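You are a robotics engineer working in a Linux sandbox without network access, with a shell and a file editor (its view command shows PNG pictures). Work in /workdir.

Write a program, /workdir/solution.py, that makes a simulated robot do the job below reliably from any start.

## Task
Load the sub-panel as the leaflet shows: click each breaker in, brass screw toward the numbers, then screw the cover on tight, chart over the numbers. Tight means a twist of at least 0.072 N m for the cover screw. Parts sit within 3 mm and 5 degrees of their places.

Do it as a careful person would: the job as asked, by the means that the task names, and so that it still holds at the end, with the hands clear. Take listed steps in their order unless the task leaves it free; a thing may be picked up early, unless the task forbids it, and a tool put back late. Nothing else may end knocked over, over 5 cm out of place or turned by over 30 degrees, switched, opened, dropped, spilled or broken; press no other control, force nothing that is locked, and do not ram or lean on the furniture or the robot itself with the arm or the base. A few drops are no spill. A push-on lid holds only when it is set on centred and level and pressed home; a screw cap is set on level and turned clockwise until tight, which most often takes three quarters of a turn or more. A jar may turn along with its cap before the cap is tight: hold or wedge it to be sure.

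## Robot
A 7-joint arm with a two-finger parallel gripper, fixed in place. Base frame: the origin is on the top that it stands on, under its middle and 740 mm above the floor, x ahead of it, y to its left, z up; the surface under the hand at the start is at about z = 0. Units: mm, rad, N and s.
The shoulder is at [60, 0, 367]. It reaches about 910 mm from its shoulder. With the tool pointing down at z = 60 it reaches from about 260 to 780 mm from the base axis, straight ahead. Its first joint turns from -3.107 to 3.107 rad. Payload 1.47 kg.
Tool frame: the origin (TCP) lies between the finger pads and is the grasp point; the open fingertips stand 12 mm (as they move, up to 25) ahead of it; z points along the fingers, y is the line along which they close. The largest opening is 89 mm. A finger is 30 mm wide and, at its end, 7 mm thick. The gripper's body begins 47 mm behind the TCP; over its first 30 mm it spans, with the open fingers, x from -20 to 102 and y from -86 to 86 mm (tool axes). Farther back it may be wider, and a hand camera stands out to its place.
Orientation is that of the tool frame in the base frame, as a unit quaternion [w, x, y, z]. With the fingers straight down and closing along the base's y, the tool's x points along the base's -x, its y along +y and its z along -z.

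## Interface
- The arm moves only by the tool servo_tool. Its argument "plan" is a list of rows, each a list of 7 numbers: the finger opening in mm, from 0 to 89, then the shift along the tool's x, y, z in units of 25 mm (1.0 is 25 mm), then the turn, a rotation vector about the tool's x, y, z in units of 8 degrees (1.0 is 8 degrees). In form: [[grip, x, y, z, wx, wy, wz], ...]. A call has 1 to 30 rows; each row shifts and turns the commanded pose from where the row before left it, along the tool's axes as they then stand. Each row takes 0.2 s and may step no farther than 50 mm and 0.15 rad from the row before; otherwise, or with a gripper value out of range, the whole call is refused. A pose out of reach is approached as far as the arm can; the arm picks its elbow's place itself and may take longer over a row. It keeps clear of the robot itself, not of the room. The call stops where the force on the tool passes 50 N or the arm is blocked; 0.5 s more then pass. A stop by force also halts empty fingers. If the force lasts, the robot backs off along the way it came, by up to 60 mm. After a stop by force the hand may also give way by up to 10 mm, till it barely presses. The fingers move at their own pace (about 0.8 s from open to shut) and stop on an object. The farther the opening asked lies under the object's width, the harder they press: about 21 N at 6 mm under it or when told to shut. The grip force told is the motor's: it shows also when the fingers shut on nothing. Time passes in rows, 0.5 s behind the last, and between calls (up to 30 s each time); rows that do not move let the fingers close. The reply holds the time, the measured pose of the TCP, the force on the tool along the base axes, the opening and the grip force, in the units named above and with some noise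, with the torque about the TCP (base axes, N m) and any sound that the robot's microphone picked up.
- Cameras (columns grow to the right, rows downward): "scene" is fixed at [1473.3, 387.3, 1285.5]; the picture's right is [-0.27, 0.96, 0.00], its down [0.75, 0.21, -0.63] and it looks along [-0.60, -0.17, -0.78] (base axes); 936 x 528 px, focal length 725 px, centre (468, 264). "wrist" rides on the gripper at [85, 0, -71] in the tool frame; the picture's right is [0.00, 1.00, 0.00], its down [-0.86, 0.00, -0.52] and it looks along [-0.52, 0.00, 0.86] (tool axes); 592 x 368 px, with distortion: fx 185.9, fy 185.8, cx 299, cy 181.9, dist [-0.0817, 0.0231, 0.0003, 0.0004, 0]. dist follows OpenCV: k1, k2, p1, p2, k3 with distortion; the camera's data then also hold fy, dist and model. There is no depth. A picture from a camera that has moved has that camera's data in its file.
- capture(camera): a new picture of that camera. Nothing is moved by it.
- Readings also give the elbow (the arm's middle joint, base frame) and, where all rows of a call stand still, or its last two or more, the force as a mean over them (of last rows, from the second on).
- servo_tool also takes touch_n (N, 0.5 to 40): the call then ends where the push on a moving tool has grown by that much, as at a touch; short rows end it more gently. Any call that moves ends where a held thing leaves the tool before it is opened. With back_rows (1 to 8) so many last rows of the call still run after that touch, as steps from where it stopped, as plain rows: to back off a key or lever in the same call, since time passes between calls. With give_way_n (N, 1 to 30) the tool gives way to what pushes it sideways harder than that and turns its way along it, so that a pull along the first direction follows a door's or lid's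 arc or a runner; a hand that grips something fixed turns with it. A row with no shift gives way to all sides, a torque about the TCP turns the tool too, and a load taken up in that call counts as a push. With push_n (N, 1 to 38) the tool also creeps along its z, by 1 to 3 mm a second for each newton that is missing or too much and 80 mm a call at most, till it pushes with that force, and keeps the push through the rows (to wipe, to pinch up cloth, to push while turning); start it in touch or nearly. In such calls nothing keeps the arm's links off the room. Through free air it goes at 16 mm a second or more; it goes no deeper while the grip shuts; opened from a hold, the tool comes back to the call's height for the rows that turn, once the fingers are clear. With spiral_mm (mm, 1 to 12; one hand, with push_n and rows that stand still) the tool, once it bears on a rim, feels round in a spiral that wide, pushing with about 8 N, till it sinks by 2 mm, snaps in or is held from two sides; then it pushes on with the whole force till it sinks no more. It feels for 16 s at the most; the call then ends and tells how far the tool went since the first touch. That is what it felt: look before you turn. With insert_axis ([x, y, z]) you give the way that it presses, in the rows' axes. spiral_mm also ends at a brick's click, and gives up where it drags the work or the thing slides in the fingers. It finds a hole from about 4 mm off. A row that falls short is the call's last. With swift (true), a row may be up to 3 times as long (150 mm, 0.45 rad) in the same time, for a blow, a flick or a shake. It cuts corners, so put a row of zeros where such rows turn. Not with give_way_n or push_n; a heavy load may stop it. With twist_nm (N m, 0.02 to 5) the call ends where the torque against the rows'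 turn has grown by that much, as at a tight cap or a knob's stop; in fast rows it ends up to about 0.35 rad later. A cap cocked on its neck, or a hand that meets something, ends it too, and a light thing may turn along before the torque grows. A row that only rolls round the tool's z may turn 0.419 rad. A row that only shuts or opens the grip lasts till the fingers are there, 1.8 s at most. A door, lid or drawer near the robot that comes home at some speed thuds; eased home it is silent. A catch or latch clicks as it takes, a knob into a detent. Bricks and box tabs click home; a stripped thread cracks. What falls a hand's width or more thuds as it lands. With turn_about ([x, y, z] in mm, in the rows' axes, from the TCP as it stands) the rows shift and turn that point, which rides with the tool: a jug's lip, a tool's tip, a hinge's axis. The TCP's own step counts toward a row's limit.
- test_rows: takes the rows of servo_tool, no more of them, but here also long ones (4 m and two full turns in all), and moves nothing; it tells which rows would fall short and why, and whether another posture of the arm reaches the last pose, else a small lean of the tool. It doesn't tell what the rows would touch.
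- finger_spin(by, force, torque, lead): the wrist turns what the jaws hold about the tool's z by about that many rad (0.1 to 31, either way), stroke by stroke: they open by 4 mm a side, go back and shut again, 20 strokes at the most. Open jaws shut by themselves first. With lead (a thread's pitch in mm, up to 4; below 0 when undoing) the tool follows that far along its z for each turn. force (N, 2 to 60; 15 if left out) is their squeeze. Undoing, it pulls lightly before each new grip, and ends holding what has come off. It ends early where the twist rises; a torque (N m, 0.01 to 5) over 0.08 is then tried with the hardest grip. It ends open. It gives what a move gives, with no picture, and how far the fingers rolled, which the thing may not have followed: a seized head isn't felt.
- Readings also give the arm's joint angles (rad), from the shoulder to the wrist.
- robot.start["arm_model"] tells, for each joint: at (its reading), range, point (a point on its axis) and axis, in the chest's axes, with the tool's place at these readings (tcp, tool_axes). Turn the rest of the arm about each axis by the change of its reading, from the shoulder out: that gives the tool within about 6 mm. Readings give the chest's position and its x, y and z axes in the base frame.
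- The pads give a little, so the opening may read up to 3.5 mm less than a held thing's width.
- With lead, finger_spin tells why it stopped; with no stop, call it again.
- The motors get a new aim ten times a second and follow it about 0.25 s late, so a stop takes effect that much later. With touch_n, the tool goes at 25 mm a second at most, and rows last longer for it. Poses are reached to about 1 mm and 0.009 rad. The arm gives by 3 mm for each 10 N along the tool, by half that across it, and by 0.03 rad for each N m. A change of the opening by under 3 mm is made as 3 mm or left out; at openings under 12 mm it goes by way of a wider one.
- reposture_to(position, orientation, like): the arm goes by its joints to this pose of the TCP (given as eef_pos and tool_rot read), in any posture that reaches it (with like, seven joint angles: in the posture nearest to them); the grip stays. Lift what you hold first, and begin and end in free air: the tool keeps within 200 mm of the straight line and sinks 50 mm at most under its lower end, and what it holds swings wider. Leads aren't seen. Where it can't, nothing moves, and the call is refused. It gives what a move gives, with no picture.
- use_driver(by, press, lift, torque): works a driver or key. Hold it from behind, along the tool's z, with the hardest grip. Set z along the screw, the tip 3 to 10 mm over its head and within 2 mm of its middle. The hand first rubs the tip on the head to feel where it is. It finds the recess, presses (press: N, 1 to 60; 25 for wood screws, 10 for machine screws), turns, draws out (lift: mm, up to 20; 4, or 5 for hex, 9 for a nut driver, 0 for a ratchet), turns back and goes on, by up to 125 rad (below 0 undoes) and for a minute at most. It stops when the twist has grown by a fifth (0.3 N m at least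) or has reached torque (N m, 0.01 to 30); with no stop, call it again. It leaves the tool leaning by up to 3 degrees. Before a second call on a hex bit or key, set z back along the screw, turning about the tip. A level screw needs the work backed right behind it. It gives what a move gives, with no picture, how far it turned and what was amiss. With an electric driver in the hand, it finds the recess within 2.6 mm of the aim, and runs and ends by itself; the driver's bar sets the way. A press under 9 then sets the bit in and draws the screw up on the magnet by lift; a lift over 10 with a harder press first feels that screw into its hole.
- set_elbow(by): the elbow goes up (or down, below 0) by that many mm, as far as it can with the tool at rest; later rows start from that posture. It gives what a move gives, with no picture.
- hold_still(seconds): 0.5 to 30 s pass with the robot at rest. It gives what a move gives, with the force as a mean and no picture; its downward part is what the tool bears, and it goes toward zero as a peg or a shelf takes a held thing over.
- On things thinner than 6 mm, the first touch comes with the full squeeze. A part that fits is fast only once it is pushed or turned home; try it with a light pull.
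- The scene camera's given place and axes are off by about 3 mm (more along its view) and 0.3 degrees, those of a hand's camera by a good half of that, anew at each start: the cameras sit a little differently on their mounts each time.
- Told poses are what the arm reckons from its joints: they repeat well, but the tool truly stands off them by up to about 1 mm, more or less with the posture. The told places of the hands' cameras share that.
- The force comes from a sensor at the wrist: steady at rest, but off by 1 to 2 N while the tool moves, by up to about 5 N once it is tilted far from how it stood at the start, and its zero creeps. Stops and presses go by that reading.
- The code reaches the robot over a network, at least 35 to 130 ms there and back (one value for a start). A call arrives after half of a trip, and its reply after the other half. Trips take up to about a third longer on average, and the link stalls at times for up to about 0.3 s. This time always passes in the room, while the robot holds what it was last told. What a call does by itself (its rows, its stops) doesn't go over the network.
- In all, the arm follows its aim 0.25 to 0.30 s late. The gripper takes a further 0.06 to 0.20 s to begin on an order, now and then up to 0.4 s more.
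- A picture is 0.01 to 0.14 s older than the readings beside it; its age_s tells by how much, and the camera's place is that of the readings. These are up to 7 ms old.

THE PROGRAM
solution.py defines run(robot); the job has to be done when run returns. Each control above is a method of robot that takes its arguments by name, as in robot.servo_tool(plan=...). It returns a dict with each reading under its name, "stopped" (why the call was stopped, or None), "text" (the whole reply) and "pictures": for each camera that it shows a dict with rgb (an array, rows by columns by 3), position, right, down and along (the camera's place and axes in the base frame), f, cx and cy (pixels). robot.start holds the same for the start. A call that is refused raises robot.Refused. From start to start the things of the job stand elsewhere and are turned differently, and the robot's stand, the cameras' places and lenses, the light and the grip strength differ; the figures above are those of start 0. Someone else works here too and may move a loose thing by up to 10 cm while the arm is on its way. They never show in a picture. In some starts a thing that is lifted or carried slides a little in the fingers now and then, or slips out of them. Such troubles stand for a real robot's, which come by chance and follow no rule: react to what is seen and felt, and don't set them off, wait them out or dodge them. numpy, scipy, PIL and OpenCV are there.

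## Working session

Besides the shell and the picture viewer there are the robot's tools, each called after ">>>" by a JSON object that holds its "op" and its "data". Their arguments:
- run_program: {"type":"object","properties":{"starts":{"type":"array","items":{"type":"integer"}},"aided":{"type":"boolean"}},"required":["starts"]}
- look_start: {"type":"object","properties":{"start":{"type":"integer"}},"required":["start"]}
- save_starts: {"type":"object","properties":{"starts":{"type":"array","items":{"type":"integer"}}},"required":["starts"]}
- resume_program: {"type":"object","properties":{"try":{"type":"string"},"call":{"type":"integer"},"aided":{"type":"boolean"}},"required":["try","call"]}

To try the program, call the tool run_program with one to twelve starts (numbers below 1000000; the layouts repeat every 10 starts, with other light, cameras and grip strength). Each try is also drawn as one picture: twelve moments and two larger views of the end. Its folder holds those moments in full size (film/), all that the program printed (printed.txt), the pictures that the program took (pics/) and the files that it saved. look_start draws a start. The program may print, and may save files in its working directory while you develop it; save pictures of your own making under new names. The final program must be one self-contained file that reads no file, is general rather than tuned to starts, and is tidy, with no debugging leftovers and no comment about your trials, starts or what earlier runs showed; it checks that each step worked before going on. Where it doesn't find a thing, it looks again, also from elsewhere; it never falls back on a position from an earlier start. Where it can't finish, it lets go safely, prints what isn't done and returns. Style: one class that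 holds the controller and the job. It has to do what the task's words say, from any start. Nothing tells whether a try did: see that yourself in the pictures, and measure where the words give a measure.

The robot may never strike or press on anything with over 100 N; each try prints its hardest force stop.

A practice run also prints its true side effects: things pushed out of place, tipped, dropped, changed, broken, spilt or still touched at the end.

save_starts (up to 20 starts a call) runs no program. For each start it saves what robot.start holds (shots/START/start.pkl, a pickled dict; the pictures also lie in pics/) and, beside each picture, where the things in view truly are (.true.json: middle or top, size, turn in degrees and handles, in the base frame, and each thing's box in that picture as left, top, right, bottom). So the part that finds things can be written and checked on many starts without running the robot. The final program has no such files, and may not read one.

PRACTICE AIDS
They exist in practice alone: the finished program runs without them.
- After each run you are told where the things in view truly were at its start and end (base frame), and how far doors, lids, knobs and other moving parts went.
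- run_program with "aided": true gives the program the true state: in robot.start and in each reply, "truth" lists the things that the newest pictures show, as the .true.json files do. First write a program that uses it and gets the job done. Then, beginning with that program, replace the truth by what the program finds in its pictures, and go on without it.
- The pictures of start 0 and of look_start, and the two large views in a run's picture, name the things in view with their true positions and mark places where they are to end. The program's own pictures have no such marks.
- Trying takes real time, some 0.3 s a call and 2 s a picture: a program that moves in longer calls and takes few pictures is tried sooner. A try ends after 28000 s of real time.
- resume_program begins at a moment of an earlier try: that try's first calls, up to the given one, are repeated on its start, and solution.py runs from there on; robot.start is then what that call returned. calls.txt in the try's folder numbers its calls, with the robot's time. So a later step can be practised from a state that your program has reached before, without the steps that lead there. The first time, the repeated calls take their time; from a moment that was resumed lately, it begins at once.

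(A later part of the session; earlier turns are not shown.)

```bash
cd /workdir; cat src/a1_looks.py src/a2_image.py src/c_sight.py
```

```text
# How things look. Parts are painted boxes for edge fits; patterns are for finding (see match).
TINTS = {"black": (-0.4, -0.35, -0.25), "white": (0.33, 0.34, 0.33), "red": (1, -1, 0),
         "yellow": (0.3, 0.7, -1), "blue": (-1, 0, 1), "copper": (1, 0, -0.7),
         "grey": (-1, 0, 1.3), "wood": (1, 0, -1.3)}
MOUNT_PLAY = (2, 2, 2, 0.004, 0.004, 0.004)
ON_TABLE = (20, 20, 0, 0, 0, 0.2)
TABLE_PATTERN = [
    ("wood", 1, 0, [(-615, 615, -365, -320), (-615, 615, 320, 365), (-615, -570, -320, 320), (570, 615, -320, 320)]),
    ("wood", -1, 0, [(-620, 620, -420, -375), (-620, 620, 375, 420), (-670, -625, -370, 370), (625, 670, -370, 370)])]
STABS = [(x - 6.25, x + 6.25, 3.75, 26.35, 15.8, 15.8) for x in SLOTS]
PANEL_PARTS = [("grey", (-165, 165, -105, 105, 0, RIM)), ("white", (-120, 120, 60.4, 68.9, 15.4, 15.4))]
PANEL_PATTERN = [
    ("plain", 1, 17, [(-150, 150, -90, -5), (-150, 150, 35, 90)]),
    ("black", 1, 17, [(-130, 130, -40, 0), (-130, 130, 30, 40)]),
    ("black", -0.5, 17, [(-120, 120, 58, 70)]),
    ("plain", 1, 66, [(-163, 163, -103, -90), (-163, 163, 90, 103), (-163, -150, -90, 90), (150, 163, -90, 90)]),
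    ("wood", 1, 66, [(-165, 165, -125, -110), (-165, 165, 110, 125), (-185, -170, -105, 105)])]
COVER_PARTS = [("grey", (-168, 168, -108, 108, -2, 0)), ("white", (-127.5, 127.5, -81.2, -26.2, 0, 0))]
WINDOW = (-127.5, 127.5, -22, 22, 0, 0)
COVER_PATTERN = [
    ("grey", 2, 16, [(-160, 160, 70, 102), (-160, 160, -102, -45), (-160, 160, 28, 42)]),
    ("wood", 1.5, 16, [(-122, 122, -16, 16)]),
    ("plain", -1, 16, [(-122, 122, -37, -28)]),
    ("wood", 1, 16, [(-165, 165, -130, -115), (-165, 165, 115, 130), (-190, -175, -105, 105),
                     (175, 190, -105, 105)])]
LEAFLET_PATTERN = [("wood", 1, 0, [(-200, 200, -120, -102)])] + [
    (hue, weight, z, [(x0, x1, 0.577 * z - 104, 0.577 * z - 88) for x0, x1 in stretches])
    for z in (15, 120, 245) for hue, weight, stretches in (
        ("grey", 0.5, [(-205, 205)]), ("white", 0.5, [(-205, -150), (150, 205)]),
        ("white", -0.5, [(-260, -218), (218, 260)]))]
DRIVER_PARTS = [("grey", (-32, 33, -15.5, 15.5, 0, 0)), ("copper", (33, 60, -13.5, 13.5, 0, 0)),
                ("grey", (60, 159, -3.1, 3.1, 0, 0))]
DRIVER_PATTERN = [("orange", 1, 18, [(-46, -36, -9, 9)]), ("orange", 1, 16, [(38, 59, -10, 10)]),
                  ("plain", 1, 18, [(-27, 30, -11, 11)]), ("wood", -0.5, 8, [(70, 150, -2, 2)]),
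                  ("wood", 0.5, 8, [(70, 150, -16, -8), (70, 150, 8, 16)])]
BREAKER_PATTERNS = {
    "lying": [("head", 1.5, 25, [(16, 30, -19, 19)]), ("black", 1, 25, [(-30, 12, -35, 35)]),
              ("wood", 0.5, 20, [(-32, 14, -48, -41), (-32, 14, 41, 48), (-43, -36, -37, 37)]),
              ("wood", 0.4, 20, [(19, 32, -38, -26), (19, 32, 26, 38)])],
    "upright": [("head", 1.5, 55, [(-11, 11, -19, 19)]), ("wood", -1, 30, [(-11, 11, -36, 36)]),
                ("black", 0.7, 40, [(-11, 11, -36, -25), (-11, 11, 25, 36)]),
                ("wood", 0.6, 55, [(-34, -20, -37, 37), (20, 34, -37, 37)])],
    "on end": [("head", 1.5, 55, [(17, 30, -11, 11)]), ("black", 1, 72, [(-30, 12, -11, 11)]),
               ("wood", 0.9, 65, [(-32, 32, -30, -17), (-32, 32, 17, 30)])]}
SPECK_PATTERN = [("speck", 2, 4, [(-7, 7, -3, 3)]), ("speck", -1.5, 4, [
    (-20, 20, -17, -10), (-20, 20, 10, 17), (-22, -15, -10, 10), (15, 22, -10, 10)])]
SCREW_PATTERN = [
    ("speck", 1, 4, [(2, 15.5, -2.2, 2.2), (-2, 2, -2.2, 2.2)]),
    ("speck", 0.6, 4, [(-1.8, 1.8, -4.5, -2.5), (-1.8, 1.8, 2.5, 4.5)]),
    ("speck", -1, 4, [(5, 16, -6, -3.2), (5, 16, 3.2, 6)]),
    ("speck", -0.6, 4, [(-6, -3.2, -4, 4), (17, 20, -3, 3), (-2, 2, -9, -6), (-2, 2, 6, 9)])]

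# Where the hand goes to see the table: distance from the robot, bearing and lean in degrees.
NEAR_STATIONS = [(400, -70, 8), (450, -38, 12), (450, -5, 12), (450, 30, 12)]
FAR_STATIONS = [(600, 28, 32), (600, -10, 32)]
LOW_STATIONS = [(340, -95, 5), (380, -60, 10), (380, -25, 10), (380, 10, 10), (380, 42, 10), (530, -35, 20),
                (530, 15, 20)]
MORE_STATIONS = [(560, -30, 20), (330, -90, 0), (330, -50, 0), (330, -15, 0), (330, 20, 0),
                 (520, 15, 15), (580, 45, 30)]


def ramp(values, low, high):
    return np.clip((values - low) / (high - low), 0, 1)


def sample(image, pixels):
    """The image's values at (column, row) places; nought outside it."""
    grid = np.float32(pixels).reshape(-1, pixels.shape[-2], 2)
    values = cv2.remap(image, grid, None, cv2.INTER_LINEAR)
    return values.reshape(pixels.shape[:-1] + image.shape[2:])


def hues(rgb):
    """For each colour that matters, how much each pixel of a balanced picture has it (0 to 1)."""
    logs = np.log(cv2.GaussianBlur(rgb, (0, 0), 0.7) + 0.035)
    first, second = logs[..., 0] - logs[..., 1], logs[..., 1] - logs[..., 2]
    warmth, level = first + second, logs.mean(axis=2)
    red, yellow = ramp(first - second, 0.25, 0.5), ramp(second - first, 0.25, 0.5)
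    blue = ramp(-warmth, 0.3, 0.6)
    orange = ramp(first - 0.35 * second, 0.17, 0.25) * (1 - red)
    plain = 1 - ramp(np.abs(warmth), 0.2, 0.38)
    wood = ramp(warmth, 0.25, 0.42) * (1 - red) * (1 - yellow) * (1 - orange)
    around = cv2.GaussianBlur(np.dstack([warmth * wood, level * wood, wood]), (0, 0), 9) + 1e-6
    duller, darker = (around[..., i] / around[..., 2] - now for i, now in enumerate((warmth, level)))
    return {"red": red, "yellow": yellow, "blue": blue, "orange": orange, "plain": plain, "wood": wood,
            "black": plain * ramp(-level, 0.6, 1.0), "grey": plain * ramp(level, -1.2, -0.8),
            "white": plain * ramp(level, -0.55, -0.1),
            "speck": ramp(np.hypot(2.4 * np.maximum(duller, 0), 1.3 * darker), 0.1, 0.7)}


def corners(boxes):
    return np.array([point for box in np.reshape(boxes, (-1, 3, 2)) for point in product(*box)])


def hidden(eye, points, pose, boxes):
    """Which of the points lie behind the boxes, as seen from the eye."""
    start = carry(inverse(pose), eye)
    rays = carry(inverse(pose), points) - start + 1e-9
    walls = np.reshape(boxes, (-1, 1, 3, 2)) + [0.3, -0.3]
    shares = (walls - start[:, None]) / rays[..., None]
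    enter, leave = shares.min(axis=3).max(axis=2), shares.max(axis=3).min(axis=2)
    return ((enter < leave) & (leave < 1) & (leave > 0)).any(axis=0)


def outline(parts, eye, spacing):
    """Points on the outlines of painted boxes, with the ways along and inward, and the tint."""
    rows = [np.zeros((0, 12))]
    for paint, box in parts:
        box = np.reshape(box, (3, 2)).astype(float)
        facing = np.column_stack([eye < box[:, 0], eye > box[:, 1]])
        for axis, i, j in product(range(3), range(2), range(2)):
            second, third = (axis + 1) % 3, (axis + 2) % 3
            low, high = box[axis] + [2, -2]
            if high > low and facing[second, i] != facing[third, j]:
                points = np.zeros((int((high - low) / spacing) + 2, 3))
                points[:, axis] = np.linspace(low, high, len(points))
                points[:, second], points[:, third] = box[second, i], box[third, j]
                rest = np.tile([*np.eye(3)[axis], *TINTS[paint]], (len(points), 1))
                rows.append(np.hstack([points, unit(box.mean(axis=1) - points), rest]))
    return np.hsplit(np.vstack(rows), 4)


def nudge(frame, change):
    """The motion that shifts along and turns about the axes of a frame."""
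    return frame @ shift(change[:3]) @ turn(change[3:]) @ inverse(frame)


# A breaker's frame in that of its pattern, for each way that it can rest; the leaflet's likewise.
RESTS = {"lying": shift(-32, 0, 12.2) @ turn(Y * np.pi / 2), "upright": np.eye(4),
         "on end": shift(-32, 0, 37.5) @ turn(Y * np.pi / 2) @ turn(Z * np.pi / 2)}
SCREW_REST, DRIVER_REST = shift(0, 0, 4.4) @ turn(Y * 9.5 * DEG), shift(0, 0, 15) @ turn(Y * 4 * DEG)
BOARD = shift(0, -96, 0) @ turn(X * np.pi / 3)
BREAKER_CORNERS = corners(BREAKER)
NEAR_EDGES = np.array([[(a, b) for a in range(8) for b in range(a) if a ^ b in (1, 2, 4) and far not in (a, b)]
                       for far in range(8)])


def grip_pose(point, toward, closing):
    """A tool pose at a point, with the fingers toward one way and closing along another."""
    pose = shift(point)
    pose[:3, :3] = np.transpose([np.cross(closing, toward), closing, toward])
    return pose


def breaker_grips():
    """Ways to hold a breaker, in its frame; the first two are those that seat it.

    By the head's ends, the fingers keep off the table, the shoulders and a seated neighbour.
    """
    grips = []
    for angle, side, way in product(np.array([0, 20, 30, 40, 50, 60, 75, 90, 105, 120]) * DEG, (1, -1), (1, -1)):
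        toward = -np.array([side * np.sin(angle), 0, np.cos(angle)])
        past = 25 * max(-np.cos(angle) / max(np.sin(angle), 0.1), 0)
        tips = np.array([side * (15 * abs(np.cos(angle)) - 11), 0, 48 + 15 * np.sin(angle) + past])
        grips.append(SimpleNamespace(pose=grip_pose(tips - 23.8 * toward, toward, way * Y),
                                     opening=56, width=42, cost=angle / 3))
    for angle, side, way in product(np.array([35, 55, 90, 110, 130, 145]) * DEG, (1, -1), (1, -1)):
        toward = -np.array([side * np.sin(angle), 0, np.cos(angle)])
        tips = np.array([side * (15 * abs(np.cos(angle)) - 8), 0, 23 - 6 * np.cos(angle)])
        grips.append(SimpleNamespace(pose=grip_pose(tips - 17.2 * toward, toward, way * Y),
                                     opening=86, width=75, cost=0.8))
    for angle, way in product(np.array([-145, -120, -90, -55, -35, 0, 35, 55, 90, 120, 145, 180]) * DEG, (1, -1)):
        toward = -np.array([0, np.sin(angle), np.cos(angle)])
        grips.append(SimpleNamespace(pose=grip_pose([0, 15 * np.sin(angle), 42 if abs(angle) < 1.6 else 10], toward, way * X),
                                     opening=42, width=25, cost=0.5))
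    for angle, end, side, way in product(np.array([0, 30]) * DEG, *[(1, -1)] * 3):
        toward = -np.array([side * np.cos(angle), end * np.sin(angle), 0])
        tips = np.array([side * (15 * np.sin(angle) - 8.5), end * (23.5 + 15 * np.cos(angle)), 23.25])
        grips.append(SimpleNamespace(pose=grip_pose(tips - 23.5 * toward, toward, way * Z),
                                     opening=60, width=46.5, cost=1.5 + angle))
    return grips


def strip_grips():
    """Ways to lift the cover, in its frame: by the two edges of a strip beside the window."""
    grips = []
    for side, x, lean, way in product((1, -1), (0, -25, 25), np.arange(-30, 31, 10) * DEG, (1, -1)):
        toward = np.array([np.sin(lean), 0, -np.cos(lean)])
        tips = np.array([x, 65 * side, 15 * abs(np.sin(lean)) - 11.5])
        grips.append(SimpleNamespace(pose=grip_pose(tips - 12.2 * toward, toward, way * Y), opening=89,
                                     width=86, cost=abs(x) / 50 + 2 * abs(lean)))
    return grips


def knob_grips():
    """Ways to hold a knob of the cover, which serve to slide it but not to lift it."""
    grips = []
    for end, heading, lean in product((1, -1), np.arange(18) * 20 * DEG, np.arange(6) * 12 * DEG):
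        tips = flat([end * KNOB, 0, 4], heading) @ downward(np.sin(lean) * np.array([12, 0, 15]), 0, lean)
        grips.append(SimpleNamespace(pose=tips @ shift(-25.2 * Z), opening=42, width=22, cost=2 * lean))
    return grips


def screw_grips():
    """Ways to pinch a lying screw, in its frame; the first leaves the shank free to go in a hole."""
    rows = [(np.array([-10, 0, 0.0]), -Z, Y, 9, 0)]
    for (middle, closing, width), lean, way in product(((0, Y, 9), (7, X, 18.5)), np.arange(-3, 4) * 18 * DEG, (1, -1)):
        along = np.cross(closing, Z)
        toward, edge = along * np.sin(lean) - Z * np.cos(lean), along * np.cos(lean) + Z * np.sin(lean)
        corner = middle * X - along * 4 * np.sign(lean) * np.cos(2 * lean)
        rows.append((corner + 15 * np.sign(lean) * edge, toward, way * closing, width, width / 9 + abs(lean)))
    return [SimpleNamespace(pose=inverse(SCREW_REST) @ grip_pose(tips + 2.5 * Z - 25.2 * toward, toward, closing),
                            opening=width + 13, width=width, cost=cost)
            for tips, toward, closing, width, cost in rows]


def driver_grips():
    """Ways to take the lying driver from behind, in its frame."""
    grips = []
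    for lean, x in product(np.array([60, 52, 44]) * DEG, (29, 22)):
        toward = X * np.sin(lean) - Z * np.cos(lean)
        pose = grip_pose(np.array([x, 0, 1.5 + 15 * np.sin(lean)]) - 24.7 * toward, toward, -Y)
        grips.append(SimpleNamespace(pose=inverse(DRIVER_REST) @ pose, opening=48, width=33.5,
                                     cost=8 * (60 * DEG - lean) + (29 - x) / 14))
    return grips


def shift_grips():
    """Ways to pinch the driver's handle or shaft from above, leaning away from what stands by."""
    grips = []
    for (x, width), roll, way in product(((8, 33.5), (82, 6.4)), np.arange(-2, 3) * 10 * DEG, (1, -1)):
        frame = shift(carry(DRIVER_REST, x * X)) @ turn(X * roll)
        depth = min((frame[2, 3] - 1.5 - (width / 2 + 12) * abs(np.sin(roll))) / np.cos(roll), 10)
        pose = frame @ grip_pose((25 - depth) * Z, -Z, way * Y)
        grips.append(SimpleNamespace(pose=inverse(DRIVER_REST) @ pose, opening=width + 11, width=width,
                                     cost=x / 60 + 3 * abs(roll)))
    return grips


GRIPS, STRIP_GRIPS, KNOB_GRIPS = breaker_grips(), strip_grips(), knob_grips()
SCREW_GRIPS, DRIVER_GRIPS, SHIFT_GRIPS = screw_grips(), driver_grips(), shift_grips()

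# Offsets at which a hole or a recess is felt for, the nearest first.
PROBES = sorted((np.array([i + j / 2, j * 0.866, 0]) for i, j in product(range(-3, 4), repeat=2)),
                key=np.linalg.norm)[:37]

    # ------------------------------------------------------------------------------------- sight

    def snap(self):
        """Takes a picture with the hand's camera."""
        self.rest()
        return self.develop(self.listen(self.robot.capture(camera="wrist"))["pictures"]["wrist"])

    def develop(self, picture):
        """A view: the picture balanced on the white gripper, its camera, and where the hand is not."""
        rgb = np.float32(picture["rgb"])
        white = np.median(rgb[-18:, 240:360].reshape(-1, 3), axis=0)
        if white.max() < 240 or not self.whites:
            self.whites.append(white / white.mean())
        rgb /= np.float32(np.median(self.whites, axis=0))
        camera = shift(picture["position"])
        camera[:3, :3] = Rotation.from_matrix(
            np.transpose([picture["right"], picture["down"], picture["along"]])).as_matrix()
        view = SimpleNamespace(
            camera=camera, tool=self.pose.copy(), free=np.ones(rgb.shape[:2], np.float32),
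            focal=np.array([picture["f"], picture.get("fy", picture["f"])]),
            centre=np.array([picture["cx"], picture["cy"]]), lens=picture.get("dist", [0] * 5))
        view.free[:2] = view.free[305:] = view.free[:, :2] = view.free[:, -2:] = 0
        finger = finger_balls(self.opening)
        for side, balls in product((1, -1), (finger[:12], finger[12:16], finger[14:])):
            reach = np.array(list(product((-1, 1), repeat=3))) * (balls[:, None, 3:] + 1.5)
            self.blot(view, carry(view.tool, (balls[:, None, :3] + reach).reshape(-1, 3) * [1, side, 1]))
        view.rgb = rgb / np.float32(white.mean())
        view.hues = hues(view.rgb)
        return view

    def blot(self, view, points, mask=None):
        """Clears the mask of a view within the hull of the points."""
        pixels = self.project(view, points)
        hull = cv2.convexHull(np.int32(pixels[np.abs(pixels).max(axis=1) < 9000]))
        if hull is not None:
            cv2.fillConvexPoly(view.free if mask is None else mask, hull, 0)

    def project(self, view, points, mount=None):
        """Where points show in a view; those behind the camera land far outside."""
        camera = view.camera @ (self.mount if mount is None else mount)
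        local = (points - camera[:3, 3]) @ camera[:3, :3]
        plane = local[..., :2] / np.maximum(local[..., 2:], 1e-3)
        inner = plane / np.maximum(np.sqrt((plane ** 2).sum(axis=-1, keepdims=True)) / 3, 1)
        square = (inner ** 2).sum(axis=-1, keepdims=True)
        k1, k2, p1, p2, k3 = view.lens
        bent = (plane * (1 + square * (k1 + square * (k2 + square * k3))
                         + 2 * (inner @ [p2, p1])[..., None]) + square * [p2, p1])
        return np.clip(bent * view.focal + view.centre, -1e4, 1e4)

    def eye(self, view):
        return (view.camera @ self.mount)[:3, 3]

    def edges(self, view, pose, parts, screens, reach):
        """Outline points of the parts, where their edges truly show, the normals and the weights."""
        eye = self.eye(view)
        spacing = max(np.linalg.norm(eye - pose[:3, 3]) / 60, 2.5)
        local, inward, along, tints = outline(parts, carry(inverse(pose), eye), spacing)
        points = carry(pose, local)
        pixels = self.project(view, points)
        seen = sample(view.free, pixels) > 0.99
        for screen in screens:
            seen[seen] = ~hidden(eye, points[seen], *screen)
        if seen.sum() < 3:
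            return np.zeros((0, 3)), np.zeros((0, 2)), np.zeros((0, 2)), np.zeros(0)
        local, pixels, tints = local[seen], pixels[seen], tints[seen]
        tangents = unit(self.project(view, carry(pose, local + along[seen])) - pixels)
        normals = tangents[:, ::-1] * [1, -1]
        inside = self.project(view, carry(pose, local + inward[seen])) - pixels
        normals *= np.where((normals * inside).sum(axis=1, keepdims=True) > 0, -1, 1)
        steps = np.arange(-reach - 2, reach + 2.1, 0.5)
        lines = pixels[:, None] + steps[:, None] * normals[:, None]
        colours = sum(sample(view.rgb, lines + side * tangents[:, None]) for side in (-1, 0, 1)) / 3
        fall = -gaussian_filter1d(np.einsum("ijk,ik->ij", colours, tints), 1.4, order=1)
        liking = fall * sample(view.free, lines) * np.exp(-(steps / (1.3 * reach)) ** 2)
        peaks = (fall[:, 1:-1] >= fall[:, :-2]) & (fall[:, 1:-1] >= fall[:, 2:])
        best = (liking[:, 1:-1] * peaks).argmax(axis=1) + 1
        before, at, after = (fall[np.arange(len(best)), best + k] for k in (-1, 0, 1))
        fine = np.clip((before - after) / np.minimum(before - 2 * at + after, -1e-9) / 2, -1, 1)
        found = pixels + (steps[best] + 0.5 * fine)[:, None] * normals
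        return local, found, normals, ramp(at / colours.mean(axis=(1, 2)), 0.01, 0.05)

    def fit(self, views, thing, parts, play, frame=None, reach=8, calibrate=False):
        """Fits a thing's pose to its edges in the views; gives the share of its outline that agrees.

        play tells how far it may be off along and about the axes of the frame. With calibrate,
        the camera's place on the hand is fitted too.
        """
        frame = shift(thing.pose[:3, 3]) if frame is None else frame
        start, mount = thing.pose, self.mount
        spread = np.array([*play, *(MOUNT_PLAY if calibrate else [0] * 6)], float)
        loose = np.eye(12)[spread > 0] * spread
        values = np.zeros(len(loose))
        others = self.obstacles(without=[thing])

        def misses(guess, marks):
            change = guess @ loose
            pose, seat = nudge(frame, change[:6]) @ start, mount @ nudge(np.eye(4), change[6:])
            return np.concatenate([((self.project(view, carry(pose, local), seat) - found) * normals).sum(1)
                                   for view, (local, found, normals, _) in zip(views, marks)]), pose, seat

        for width in (reach, reach, 0.6 * reach, 0.4 * reach, 2.5, 2, 2):
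            screens = others + [(thing.pose, thing.boxes)]
            marks = [self.edges(view, thing.pose, parts, screens, max(width, 2)) for view in views]
            clarity = np.concatenate([mark[3] for mark in marks])
            miss = misses(values, marks)[0]
            if clarity.sum() < 8:
                return 0.0
            slopes = np.column_stack([(misses(values + 1e-3 * step, marks)[0] - miss) / 1e-3
                                      for step in np.eye(len(values))])
            for scale in (width / 2, width / 3, width / 4):
                weights = clarity / (1 + (miss / scale) ** 2) ** 2
                step = -np.linalg.solve(slopes.T * weights @ slopes + np.eye(len(values)),
                                        slopes.T * weights @ miss + values)
                values, miss = values + step, miss + slopes @ step
            _, thing.pose, self.mount = misses(values, marks)
        return float(np.mean(clarity * (np.abs(miss) < 1)))

    def layer(self, views, masks, names, points):
        """Hues at the points as the views show them together, and how well each point is seen."""
        sums, total = np.zeros((*points.shape[:2], len(names)), np.float32), 1e-6
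        for view, mask in zip(views, masks):
            pixels, rays = self.project(view, points), self.eye(view) - points
            squares = (rays ** 2).sum(axis=2)
            weight = sample(mask, pixels) * np.float32(rays[..., 2] ** 2 * 1e5 / squares ** 2)
            for i, name in enumerate(names):
                sums[..., i] += weight * sample(view.hues[name], pixels)
            total = total + weight
        return sums / total[..., None], ramp(total, 0, 0.05)

    def match(self, views, pattern, centre, radius, cell, count=1, apart=40, masks=None):
        """The best places for a pattern within a square, each as (score from 0 to 1, pose).

        A pattern is a list of (hue, weight, height, rectangles); a weight below 0 forbids the hue.
        """
        span = max(np.hypot(*np.abs(np.reshape(shapes, (-1, 2, 2))).max(axis=(0, 2)))
                   for *_, shapes in pattern)
        size, edge = int((radius + span) / cell) + 1, int(span / cell) + 1
        line = np.arange(-size, size + 1) * cell
        ground = np.dstack([*np.meshgrid(line + centre[0], line + centre[1]), np.zeros((len(line),) * 2)])
        masks = [view.free for view in views] if masks is None else masks
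        maps = {}
        for height in {row[2] for row in pattern}:
            names = list({row[0] for row in pattern if row[2] == height})
            shown, known = self.layer(views, masks, names, ground + Z * height)
            maps.update({(name, height): (shown[..., i] - 0.5) * known for i, name in enumerate(names)})
        across = np.arange(-edge, edge + 1) * cell
        headings = np.linspace(0, 2 * np.pi, int(3.5 * span / cell), endpoint=False)
        best, choice = np.full((2 * (size - edge) + 1,) * 2, -1.0), 0
        total = sum(abs(row[1]) for row in pattern)
        for heading in headings:
            x = np.cos(heading) * across + np.sin(heading) * across[:, None]
            y = np.cos(heading) * across[:, None] - np.sin(heading) * across
            kernels = dict.fromkeys(maps, 0)
            for name, weight, height, shapes in pattern:
                area = sum(ramp(np.minimum(np.minimum(x - x0, x1 - x), np.minimum(y - y0, y1 - y)),
                                -cell / 2, cell / 2) for x0, x1, y0, y1 in shapes)
                kernels[name, height] = kernels[name, height] + area * (weight / total / area.sum())
            score = 0.5 + sum(cv2.matchTemplate(np.float32(maps[key]), np.float32(kernel), cv2.TM_CCORR)
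                              for key, kernel in kernels.items())
            choice, best = np.where(score > best, heading, choice), np.maximum(best, score)
        ground, found = ground[edge:-edge, edge:-edge], []
        for _ in range(count):
            peak = np.unravel_index(best.argmax(), best.shape)
            found.append((float(best[peak]), flat(ground[peak], choice[peak])))
            best[np.linalg.norm(ground - ground[peak], axis=2) < apart] = 0
        return found
```

```bash
cd /workdir; cat src/d_find.py src/e_handle.py
```

```text
    # ------------------------------------------------------------------------- finding the things

    def open_masks(self, views, without=()):
        """For each view, where it shows neither the hand nor one of the known things."""
        masks = [view.free.copy() for view in views]
        for view, mask in zip(views, masks):
            for pose, boxes in self.obstacles(without):
                ends = carry(pose, corners(boxes))
                self.blot(view, np.linspace(ends[:, None], ends, 5).reshape(-1, 3), mask)
        return masks

    def shown(self, views, hue, points, without=()):
        """The mean of a hue where the views show the points; with no hue, the share that they show."""
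        values = []
        for view in views:
            pixels = self.project(view, points)
            seen = sample(view.free, pixels) > 0.99
            for screen in self.obstacles(without):
                seen &= ~hidden(self.eye(view), points, *screen)
            values += (sample(view.hues[hue], pixels)[seen] if hue else seen).tolist()
        return sum(values) / max(len(values), 1)

    def fit_breaker(self, views, breaker, play=ON_TABLE, frame=None, reach=6):
        """Fits a breaker and tells which end has the brass screw; gives how well it agrees."""
        parts = [("black", BREAKER[0]), (breaker.colour, BREAKER[1])]
        agreement = self.fit(views, breaker, parts, play, frame, reach)
        ends = [breaker.pose, breaker.pose @ turn(Z * np.pi)]
        signs = []
        for end in ends:
            toggle = carry(end, list(product((-2, 2), (5, 7, 9), (72.5,))))
            brass = carry(end, list(product((-2, 0, 2), (-31, -29, -27), (47.5,))))
            signs.append(self.shown(views, "black", toggle, [breaker]) - self.shown(views, "black", brass, [breaker]))
        breaker.pose, breaker.sure = ends[int(np.argmax(signs))], abs(signs[0] - signs[1])
        head = carry(breaker.pose, list(product((-11, 0, 11), (-18, -9, 0, 9, 18), (50, 55, 60))))
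        return agreement * ramp(self.shown(views, breaker.colour, head, [breaker]), 0.2, 0.5)

    def find_breakers(self, views):
        """Finds the loose breakers; tells whether all that are still needed are there."""
        self.breakers, guesses, wanted = [], [], ORDER[self.filled:]
        masks = self.open_masks(views)
        for colour, rest in product(sorted(set(wanted)), RESTS):
            pattern = [(colour if hue == "head" else hue, *row) for hue, *row in BREAKER_PATTERNS[rest]]
            for score, pose in self.match(views, pattern, (400, 0), 480, 3, 8, 16, masks):
                guess = SimpleNamespace(pose=pose @ RESTS[rest], boxes=BREAKER, colour=colour, rest=rest)
                if score > 0.64:
                    guesses.append((score + self.fit_breaker(views, guess, reach=4), guess))
        for merit, guess in sorted(guesses, key=lambda pair: -pair[0]):
            core = carry(guess.pose, list(product((0,), (-15, 0, 15), (10, 30, 55))))
            known = [other.colour for other in self.breakers].count(guess.colour)
            if merit > 1.3 and self.distance(core).min() > 3 and known < wanted.count(guess.colour):
                self.breakers.append(guess)
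        return len(self.breakers) == len(wanted)

    def likeness(self, views, gains, pose):
        """The sum of the gains over the body, the head and the edges of a breaker in that pose."""
        points, total = carry(pose, BREAKER_CORNERS), 0.0
        for view, gain in zip(views, gains):
            eye, canvas = self.eye(view), np.zeros(view.free.shape, np.uint8)
            pixels = np.int32(8 * self.project(view, points)).reshape(3, 8, 2)
            farthest = np.linalg.norm(points - eye, axis=1).reshape(3, 8).argmax(axis=1)
            for part in (0, 1, 2)[::1 if (eye - pose[:3, 3]) @ pose[:3, 2] > 46 else -1]:
                cv2.fillConvexPoly(canvas, cv2.convexHull(pixels[part]), 1 + part % 2, shift=3)
                cv2.polylines(canvas, pixels[part, NEAR_EDGES[farthest[part]]], False, 3, shift=3)
            x, y, width, height = cv2.boundingRect(canvas)
            total += np.choose(canvas[y:y + height, x:x + width], gain[:, y:y + height, x:x + width]).sum()
        return total

    def fit_stray(self, views, colour, head):
        """A list of the breaker in any pose, if one is found by trial round the place of its head."""
        gains = []
        for view, mask in zip(views, self.open_masks(views)):
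            level = cv2.GaussianBlur(np.log(view.rgb.mean(axis=2) + 0.035), (0, 0), 1.0)
            steep = ramp(np.hypot(*np.gradient(level)), 0.015, 0.06)
            gains.append(view.free * np.array([0 * steep, view.hues["black"] * (1 + 0.8 * mask) - 1 - 0.3 * steep,
                                               3 * view.hues[colour] - 1.2, 3 * steep - 1.5]))
        core = list(product((-8, 8), (-33, 0, 33), (5, 23, 41))) + list(product((-8, 8), (-17, 17), (58,)))

        def tried(poses):
            points = carry(np.array(poses), core)
            sunk = ((self.distance(points) < 0.5) | (points[..., 2] < 0)).sum(axis=1)
            return [(self.likeness(views, gains, pose) - 25 * len(views) * count, pose)
                    for pose, count in zip(poses, sunk)]

        def best(rivals, count):
            return sorted(rivals, key=lambda rival: -rival[0])[:count]

        spins = Rotation.random(900, random_state=self.random).as_rotvec()
        family = best(tried([shift(head) @ turn(spin) @ shift(-54 * Z) for spin in spins]), 36)
        for size in np.geomspace(1, 0.08, 40):
            changes = self.random.normal(0, size, (10, 6)) * [4, 4, 12, 0.3, 0.3, 0.3]
            changes *= self.random.random(changes.shape) < 0.5
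            family = best([best([rival] + tried([nudge(shift(carry(rival[1], 54 * Z)), change) @ rival[1]
                                                 for change in changes]), 1)[0]
                           for rival in family], max(len(family) - 1, 3))
        self.log("stray", colour, [rival[0] for rival in family])
        stray = SimpleNamespace(pose=family[0][1], boxes=BREAKER, colour=colour, rest="askew")
        return [stray] if family[0][0] > 200 * len(views) else []

    def stray_head(self, views, colour, centre, radius):
        """How plainly the views show a head that belongs to no known breaker, and where."""
        masks = self.open_masks(views, [self.panel])
        for (view, mask), slot in product(zip(views, masks), range(self.filled)):
            if ORDER[slot] == colour:
                self.blot(view, carry(self.panel.pose @ shift(SLOTS[slot], 0, FLOOR), corners(np.add(BREAKER[1], [-4, 4] * 3))), mask)
        found = [(*self.match(views, [(colour, 1, height, [(-9, 9, -9, 9)])], centre, radius, 3, masks=masks)[0], height)
                 for height in range(15, 100, 14)]
        score, pose, height = max(found, key=lambda row: row[0])
        return score, carry(pose, height * Z)

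    def find_strays(self, views):
        """Finds breakers that have fallen askew, against others or into the panel."""
        for colour in sorted(set(ORDER[self.filled:])):
            known = [other.colour for other in self.breakers].count(colour)
            for _ in range(ORDER[self.filled:].count(colour) - known):
                score, head = self.stray_head(views, colour, (400, 0), 480)
                self.log("stray head", colour, score, head)
                if score < 0.25:
                    break
                unknown = SimpleNamespace(pose=shift(head * [1, 1, 0]), boxes=[(-45, 45, -45, 45, 0, 90)], colour=None)
                self.breakers.append(unknown)
                try:
                    close = [self.look(head, 220, bearing(head - BASE) + side * DEG, [unknown], -10 * DEG)
                             for side in (-135, -45, 45, 135)]
                finally:
                    self.breakers.pop()
                self.breakers += self.fit_stray(close, colour, self.stray_head(close, colour, head, 40)[1])
        return len(self.breakers) == len(ORDER) - self.filled

    def fit_panel(self, views, play=ON_TABLE, **options):
        parts = PANEL_PARTS + [("copper", stab) for stab in STABS[self.filled:]]
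        if self.filled == len(ORDER):
            parts += list(zip(ORDER, self.panel.boxes[len(PANEL) + 1::3]))
        return self.fit(views, self.panel, parts, play, **options)

    def find_panel(self, views):
        slots = [("orange", 0.15, 17, [stab[:4]]) for stab in STABS[self.filled:]] + [
            (colour, 0.25, 80, [(x - 10, x + 10, -19, 19)]) for colour, x in zip(ORDER, SLOTS[:self.filled])]
        score, pose = self.match(views, PANEL_PATTERN + slots, (500, 0), 550, 5)[0]
        self.log("find panel", score)
        if score > 0.75:
            self.panel = SimpleNamespace(pose=pose, boxes=self.panel.boxes if self.panel else PANEL)
        return score > 0.75 and self.fit_panel(views, reach=4) > 0.4

    def find_leaflet(self, views):
        score, pose = self.match(views, LEAFLET_PATTERN, (450, 0), 550, 8)[0]
        self.leaflet = SimpleNamespace(pose=pose @ BOARD, boxes=LEAFLET)
        return self.fit(views, self.leaflet, [("white", (-210, 210, 0, 306, 0, 0))], ON_TABLE) > 0.35

    def find_table(self, views):
        score, pose = self.match(views, TABLE_PATTERN, (450, 0), 450, 12)[0]
        pose = pose @ turn(Z * np.pi * (pose[:3, 0] @ (pose[:3, 3] - BASE) < 0))
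        self.table = SimpleNamespace(pose=pose, boxes=[])
        agreement = self.fit(views, self.table, [("wood", TABLE)], ON_TABLE)
        self.log("table", score, agreement, self.table.pose[:2, 3], bearing(self.table.pose[:3, 0]) / DEG)
        side = np.sign(carry(inverse(pose), self.leaflet.pose[:3, 3])[1])
        self.walls = [(self.table.pose @ np.diag([1, side, 1, 1]), WALLS)] if score > 0.65 else []
        return score > 0.65

    def fit_cover(self, views, play=(20, 20, 5, 0.1, 0.1, 0.2), **options):
        window = [("wood", WINDOW)] if self.cover.pose[2, 3] < 40 else []
        return self.fit(views, self.cover, COVER_PARTS + window, play, **options)

    def find_cover(self, views):
        score, pose = self.match(views, COVER_PATTERN, (600, 50), 600, 5)[0]
        if score > 0.8:
            self.cover = SimpleNamespace(pose=shift(Z * 16) @ pose, boxes=COVER)
        return score > 0.8 and self.fit_cover(views) > 0.5

    def find_driver(self, views):
        score, pose = self.match(views, DRIVER_PATTERN, (500, 0), 500, 4)[0]
        if score > 0.75:
            self.driver = SimpleNamespace(pose=pose @ DRIVER_REST, boxes=DRIVER)
        return score > 0.75

    def look(self, target, distance, heading=None, without=(), lean=15 * DEG):
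        """Takes a picture of a place from about that distance; at the usual lean, from right above."""
        options = np.array(list(product(np.arange(12) * 30 * DEG, np.array([-20, 0, 20, 40, 60]) * DEG,
                                        (1, 1.25, 1.6))))
        poses = np.array([downward(target, side, slant) @ shift(-EYE - GAZE * distance * far)
                          for side, slant, far in options])
        costs = 2 * np.abs(options[:, 1] - lean) + 2 * options[:, 2] + self.jitter(len(poses))
        if heading is not None:
            costs += 3 * (1 - np.cos(options[:, 0] - heading))
        costs[self.hand_room(poses, self.grip, load=self.load) < 20] = np.inf
        costs[poses[:, 2, 3] < 50] = np.inf
        for screen in self.obstacles(without):
            costs += 3 * hidden(target + 5 * Z, carry(poses, EYE), *screen)
        self.travel_best(poses, costs)
        return self.snap()

    def overview(self, stations, height=340):
        """Pictures from stations round the robot, each (distance, bearing, lean)."""
        views = []
        for distance, side, lean in stations:
            poses = np.array([downward(BASE + carry(turn(Z * side * DEG), [distance, 0, height + rise]),
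                                       side * DEG, lean * DEG) for rise in (0, 40, 80, 130)])
            blocked = self.hand_room(poses, self.grip, load=self.load) < 25
            try:
                self.travel_best(poses, np.where(blocked, np.inf, [0, 1, 2, 3]))
            except Unreachable:
                continue
            views.append(self.snap())
        return views

    def search(self, what, *finders):
        """Looks over the table, and again from elsewhere, till all finders have found their things."""
        views = []
        for stations in (NEAR_STATIONS + FAR_STATIONS, MORE_STATIONS):
            views += self.overview(stations)
            if all([finder(views) for finder in finders]):
                return views
        raise Setback(f"did not find {what}")

    def survey(self):
        """Finds everything, and measures on the panel how the camera sits on the hand."""
        self.move(shift(Z * max(370 - self.pose[2, 3], 0)) @ self.aim)
        self.set_grip(89)
        views = self.search("the panel, its cover, the driver, the leaflet or the table's edges",
                            self.find_panel, self.find_leaflet, self.find_cover, self.find_driver, self.find_table)
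        middle = carry(self.panel.pose, 30 * Z)
        outward = bearing(middle - BASE)
        close = [self.look(middle, distance, outward + side * DEG)
                 for side, distance in ((45, 260), (130, 190), (-130, 220), (-45, 170))]
        self.mount = np.eye(4)
        if self.fit_panel(close, reach=6, calibrate=True) < 0.5:
            raise Setback("the panel does not show as expected")
        self.find_leaflet(views)
        self.find_cover(views)
        self.find_table(views)
        if not self.find_breakers(views):
            self.find_breakers(views + self.overview(MORE_STATIONS))

    def look_again(self):
        """After a setback, when things may lie elsewhere: finds them anew."""
        self.set_grip(89)
        views = self.overview(NEAR_STATIONS + FAR_STATIONS)
        for thing, fitter, finder in ((self.panel, self.fit_panel, self.find_panel),
                                      (self.cover, self.fit_cover, self.find_cover)):
            before = thing.pose
            agreement = fitter(views, reach=3)
            self.log("again", agreement, (inverse(before) @ thing.pose)[:3, 3])
            if agreement < 0.6 or np.linalg.norm(thing.pose[:3, 3] - before[:3, 3]) < 2:
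                thing.pose = before
            if agreement < 0.6:
                finder(views)
        self.find_driver(views)
        if not (self.find_breakers(views) or self.find_strays(views)):
            views += self.overview(MORE_STATIONS)
            if not self.find_breakers(views):
                self.find_strays(views)
        self.log("breakers", len(self.breakers), "of", len(ORDER) - self.filled)

    # ---------------------------------------------------------------------------------- handling

    def grip_costs(self, poses, opening, without, load=None, least=2.0, near=None):
        """Postures and costs for coming to the tool poses along the fingers with that opening."""
        room = np.min([self.hand_room(poses @ shift(-back * Z), opening, without, None if back else load)
                       for back in (0, 22, RUN_UP)], axis=0)
        joints, costs = np.zeros((len(poses), 7)), np.full(len(poses), np.inf)
        free = (room > least) & (carry(poses, hand_balls(opening - 13)[:18, :3])[..., 2].min(axis=1) > 2.5)
        for pose in self.shunned:
            free &= np.abs(inverse(pose) @ poses - np.eye(4))[:, :3].max(axis=1) @ [50, 50, 50, 1] > 30
        if free.any():
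            joints[free], strain = self.postures(poses[free], near)
            before, reached = self.solve(poses[free] @ shift(-RUN_UP * Z), joints[free])
            reached &= np.abs(before - joints[free]).max(axis=1) < 0.7
            reached &= self.solve(shift(35 * Z) @ poses[free], joints[free])[1]
            strain += 2 * ~self.solve(shift(150 * Z) @ poses[free] @ shift(-RUN_UP * Z), before)[1]
            joints[free] = before
            costs[free] = np.where(reached, strain + 8 / (room[free] + 2), np.inf)
        return joints, costs

    def pick_costs(self, thing, grips):
        """Postures and costs for taking a thing with each of the grips."""
        joints, costs = np.zeros((len(grips), 7)), np.zeros(len(grips))
        for opening in {grip.opening for grip in grips}:
            some = [k for k, grip in enumerate(grips) if grip.opening == opening]
            poses = np.array([thing.pose @ grips[k].pose for k in some])
            joints[some], costs[some] = self.grip_costs(poses, opening, [thing])
        return joints, costs + [grip.cost for grip in grips] + self.jitter(len(grips))

    def take(self, thing, grip, joints, slack=0.0, feel=False):
        """Comes to a thing along the fingers and shuts them on it.

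        The fingers may touch down too early by slack; with feel, they go down till they do.
        """
        pose = thing.pose @ grip.pose
        self.set_grip(grip.opening)
        self.shunned.append(pose)
        self.travel(pose @ shift(-RUN_UP * Z), joints)
        if slack:
            self.move(pose @ shift(-18 * Z), step=12, touch=5)
            self.settle(pose @ shift(-18 * Z))
        if not self.move(pose, step=2 if slack else 12, touch=3 if slack else 5):
            self.settle(pose, within=0.8)
        elif np.linalg.norm(self.pose[:3, 3] - pose[:3, 3]) > slack:
            self.log("met", (inverse(pose) @ self.pose)[:3, 3])
            raise Setback("the fingers met something")
        if feel and self.move(shift(-6 * Z) @ self.aim, step=0.8, touch=2):
            thing.pose = shift((self.pose[2, 3] - pose[2, 3] + 2.5) * Z) @ thing.pose
            self.log("felt", self.pose[2, 3] - pose[2, 3] + 2.5)
            self.move(shift(0.6 * Z) @ self.pose)
        self.set_grip(0)
        if abs(self.opening - grip.width + 0.3) > min(3, grip.width / 6):
            self.log("width", self.opening)
            self.set_grip(grip.opening)
            raise Setback("the fingers shut on the wrong width")
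        self.shunned.pop()
        thing.grip, thing.origin, self.held = grip, thing.pose, thing
        self.keep(inverse(self.pose) @ thing.pose)

    def keep(self, pose):
        """Notes how the held thing sits in the tool frame."""
        self.held.in_hand = pose
        self.load = box_balls(self.held.boxes, 12.5, pose)

    def holding(self):
        return self.held is not None and abs(self.opening - self.held.grip.width + 0.3) < min(4, self.held.grip.width / 5)

    def release(self, back=RUN_UP):
        """Opens the fingers and draws them back."""
        thing = self.held
        thing.pose = self.pose @ thing.in_hand
        self.set_grip(thing.grip.opening)
        self.held, self.load = None, np.zeros((0, 4))
        self.move(self.aim @ shift(-back * Z), step=15)

    def set_down(self, pose, above=25.0):
        """Lowers the held thing onto what lies under the pose, and lets go."""
        tool = pose @ inverse(self.held.in_hand)
        self.move(shift(above * Z) @ tool, step=15)
        if self.move(shift(10 * Z) @ tool, step=10, touch=4):
            raise Setback("something lies in the way")
        self.move(shift(-5 * Z) @ tool, step=1.5, touch=2.5)
        self.release()

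    def put_back(self):
        """Takes the held thing back to where it came from."""
        self.travel(shift(25 * Z) @ self.held.origin @ inverse(self.held.in_hand))
        self.set_down(self.held.origin)

    def inland(self, points):
        """How far points lie within the table's edges."""
        return (TABLE[1:4:2] - np.abs(carry(inverse(self.table.pose), points)[..., :2])).min(axis=-1)

    def bare_table(self, view, thing):
        """A test of which table points the view shows bare, or covered by that thing alone."""
        line = np.arange(-400, 401, 4.0)
        origin = carry(thing.pose, [0, 0, 0]) * [1, 1, 0]
        ground = origin + np.dstack([*np.meshgrid(line, line), np.zeros((len(line),) * 2)])
        pixels = self.project(view, ground)
        wood = sample(view.hues["wood"] * view.free, pixels) > 0.6
        own = hidden(self.eye(view), ground.reshape(-1, 3) - Z, thing.pose,
                     np.add(thing.boxes, [-9, 9] * 3)).reshape(wood.shape)
        bare = np.uint8(wood & (sample(view.hues["speck"], pixels) < 0.25))
        near = bare * (cv2.dilate(np.uint8(own), np.ones((15, 15))) > 0)
        if near.any():
            bare |= own & (cv2.fillConvexPoly(0 * bare, cv2.convexHull(cv2.findNonZero(near)), 1) > 0)
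        return lambda points: sample(np.float32(bare), (points - origin)[..., :2] / 4 + 100) > 0.99
```

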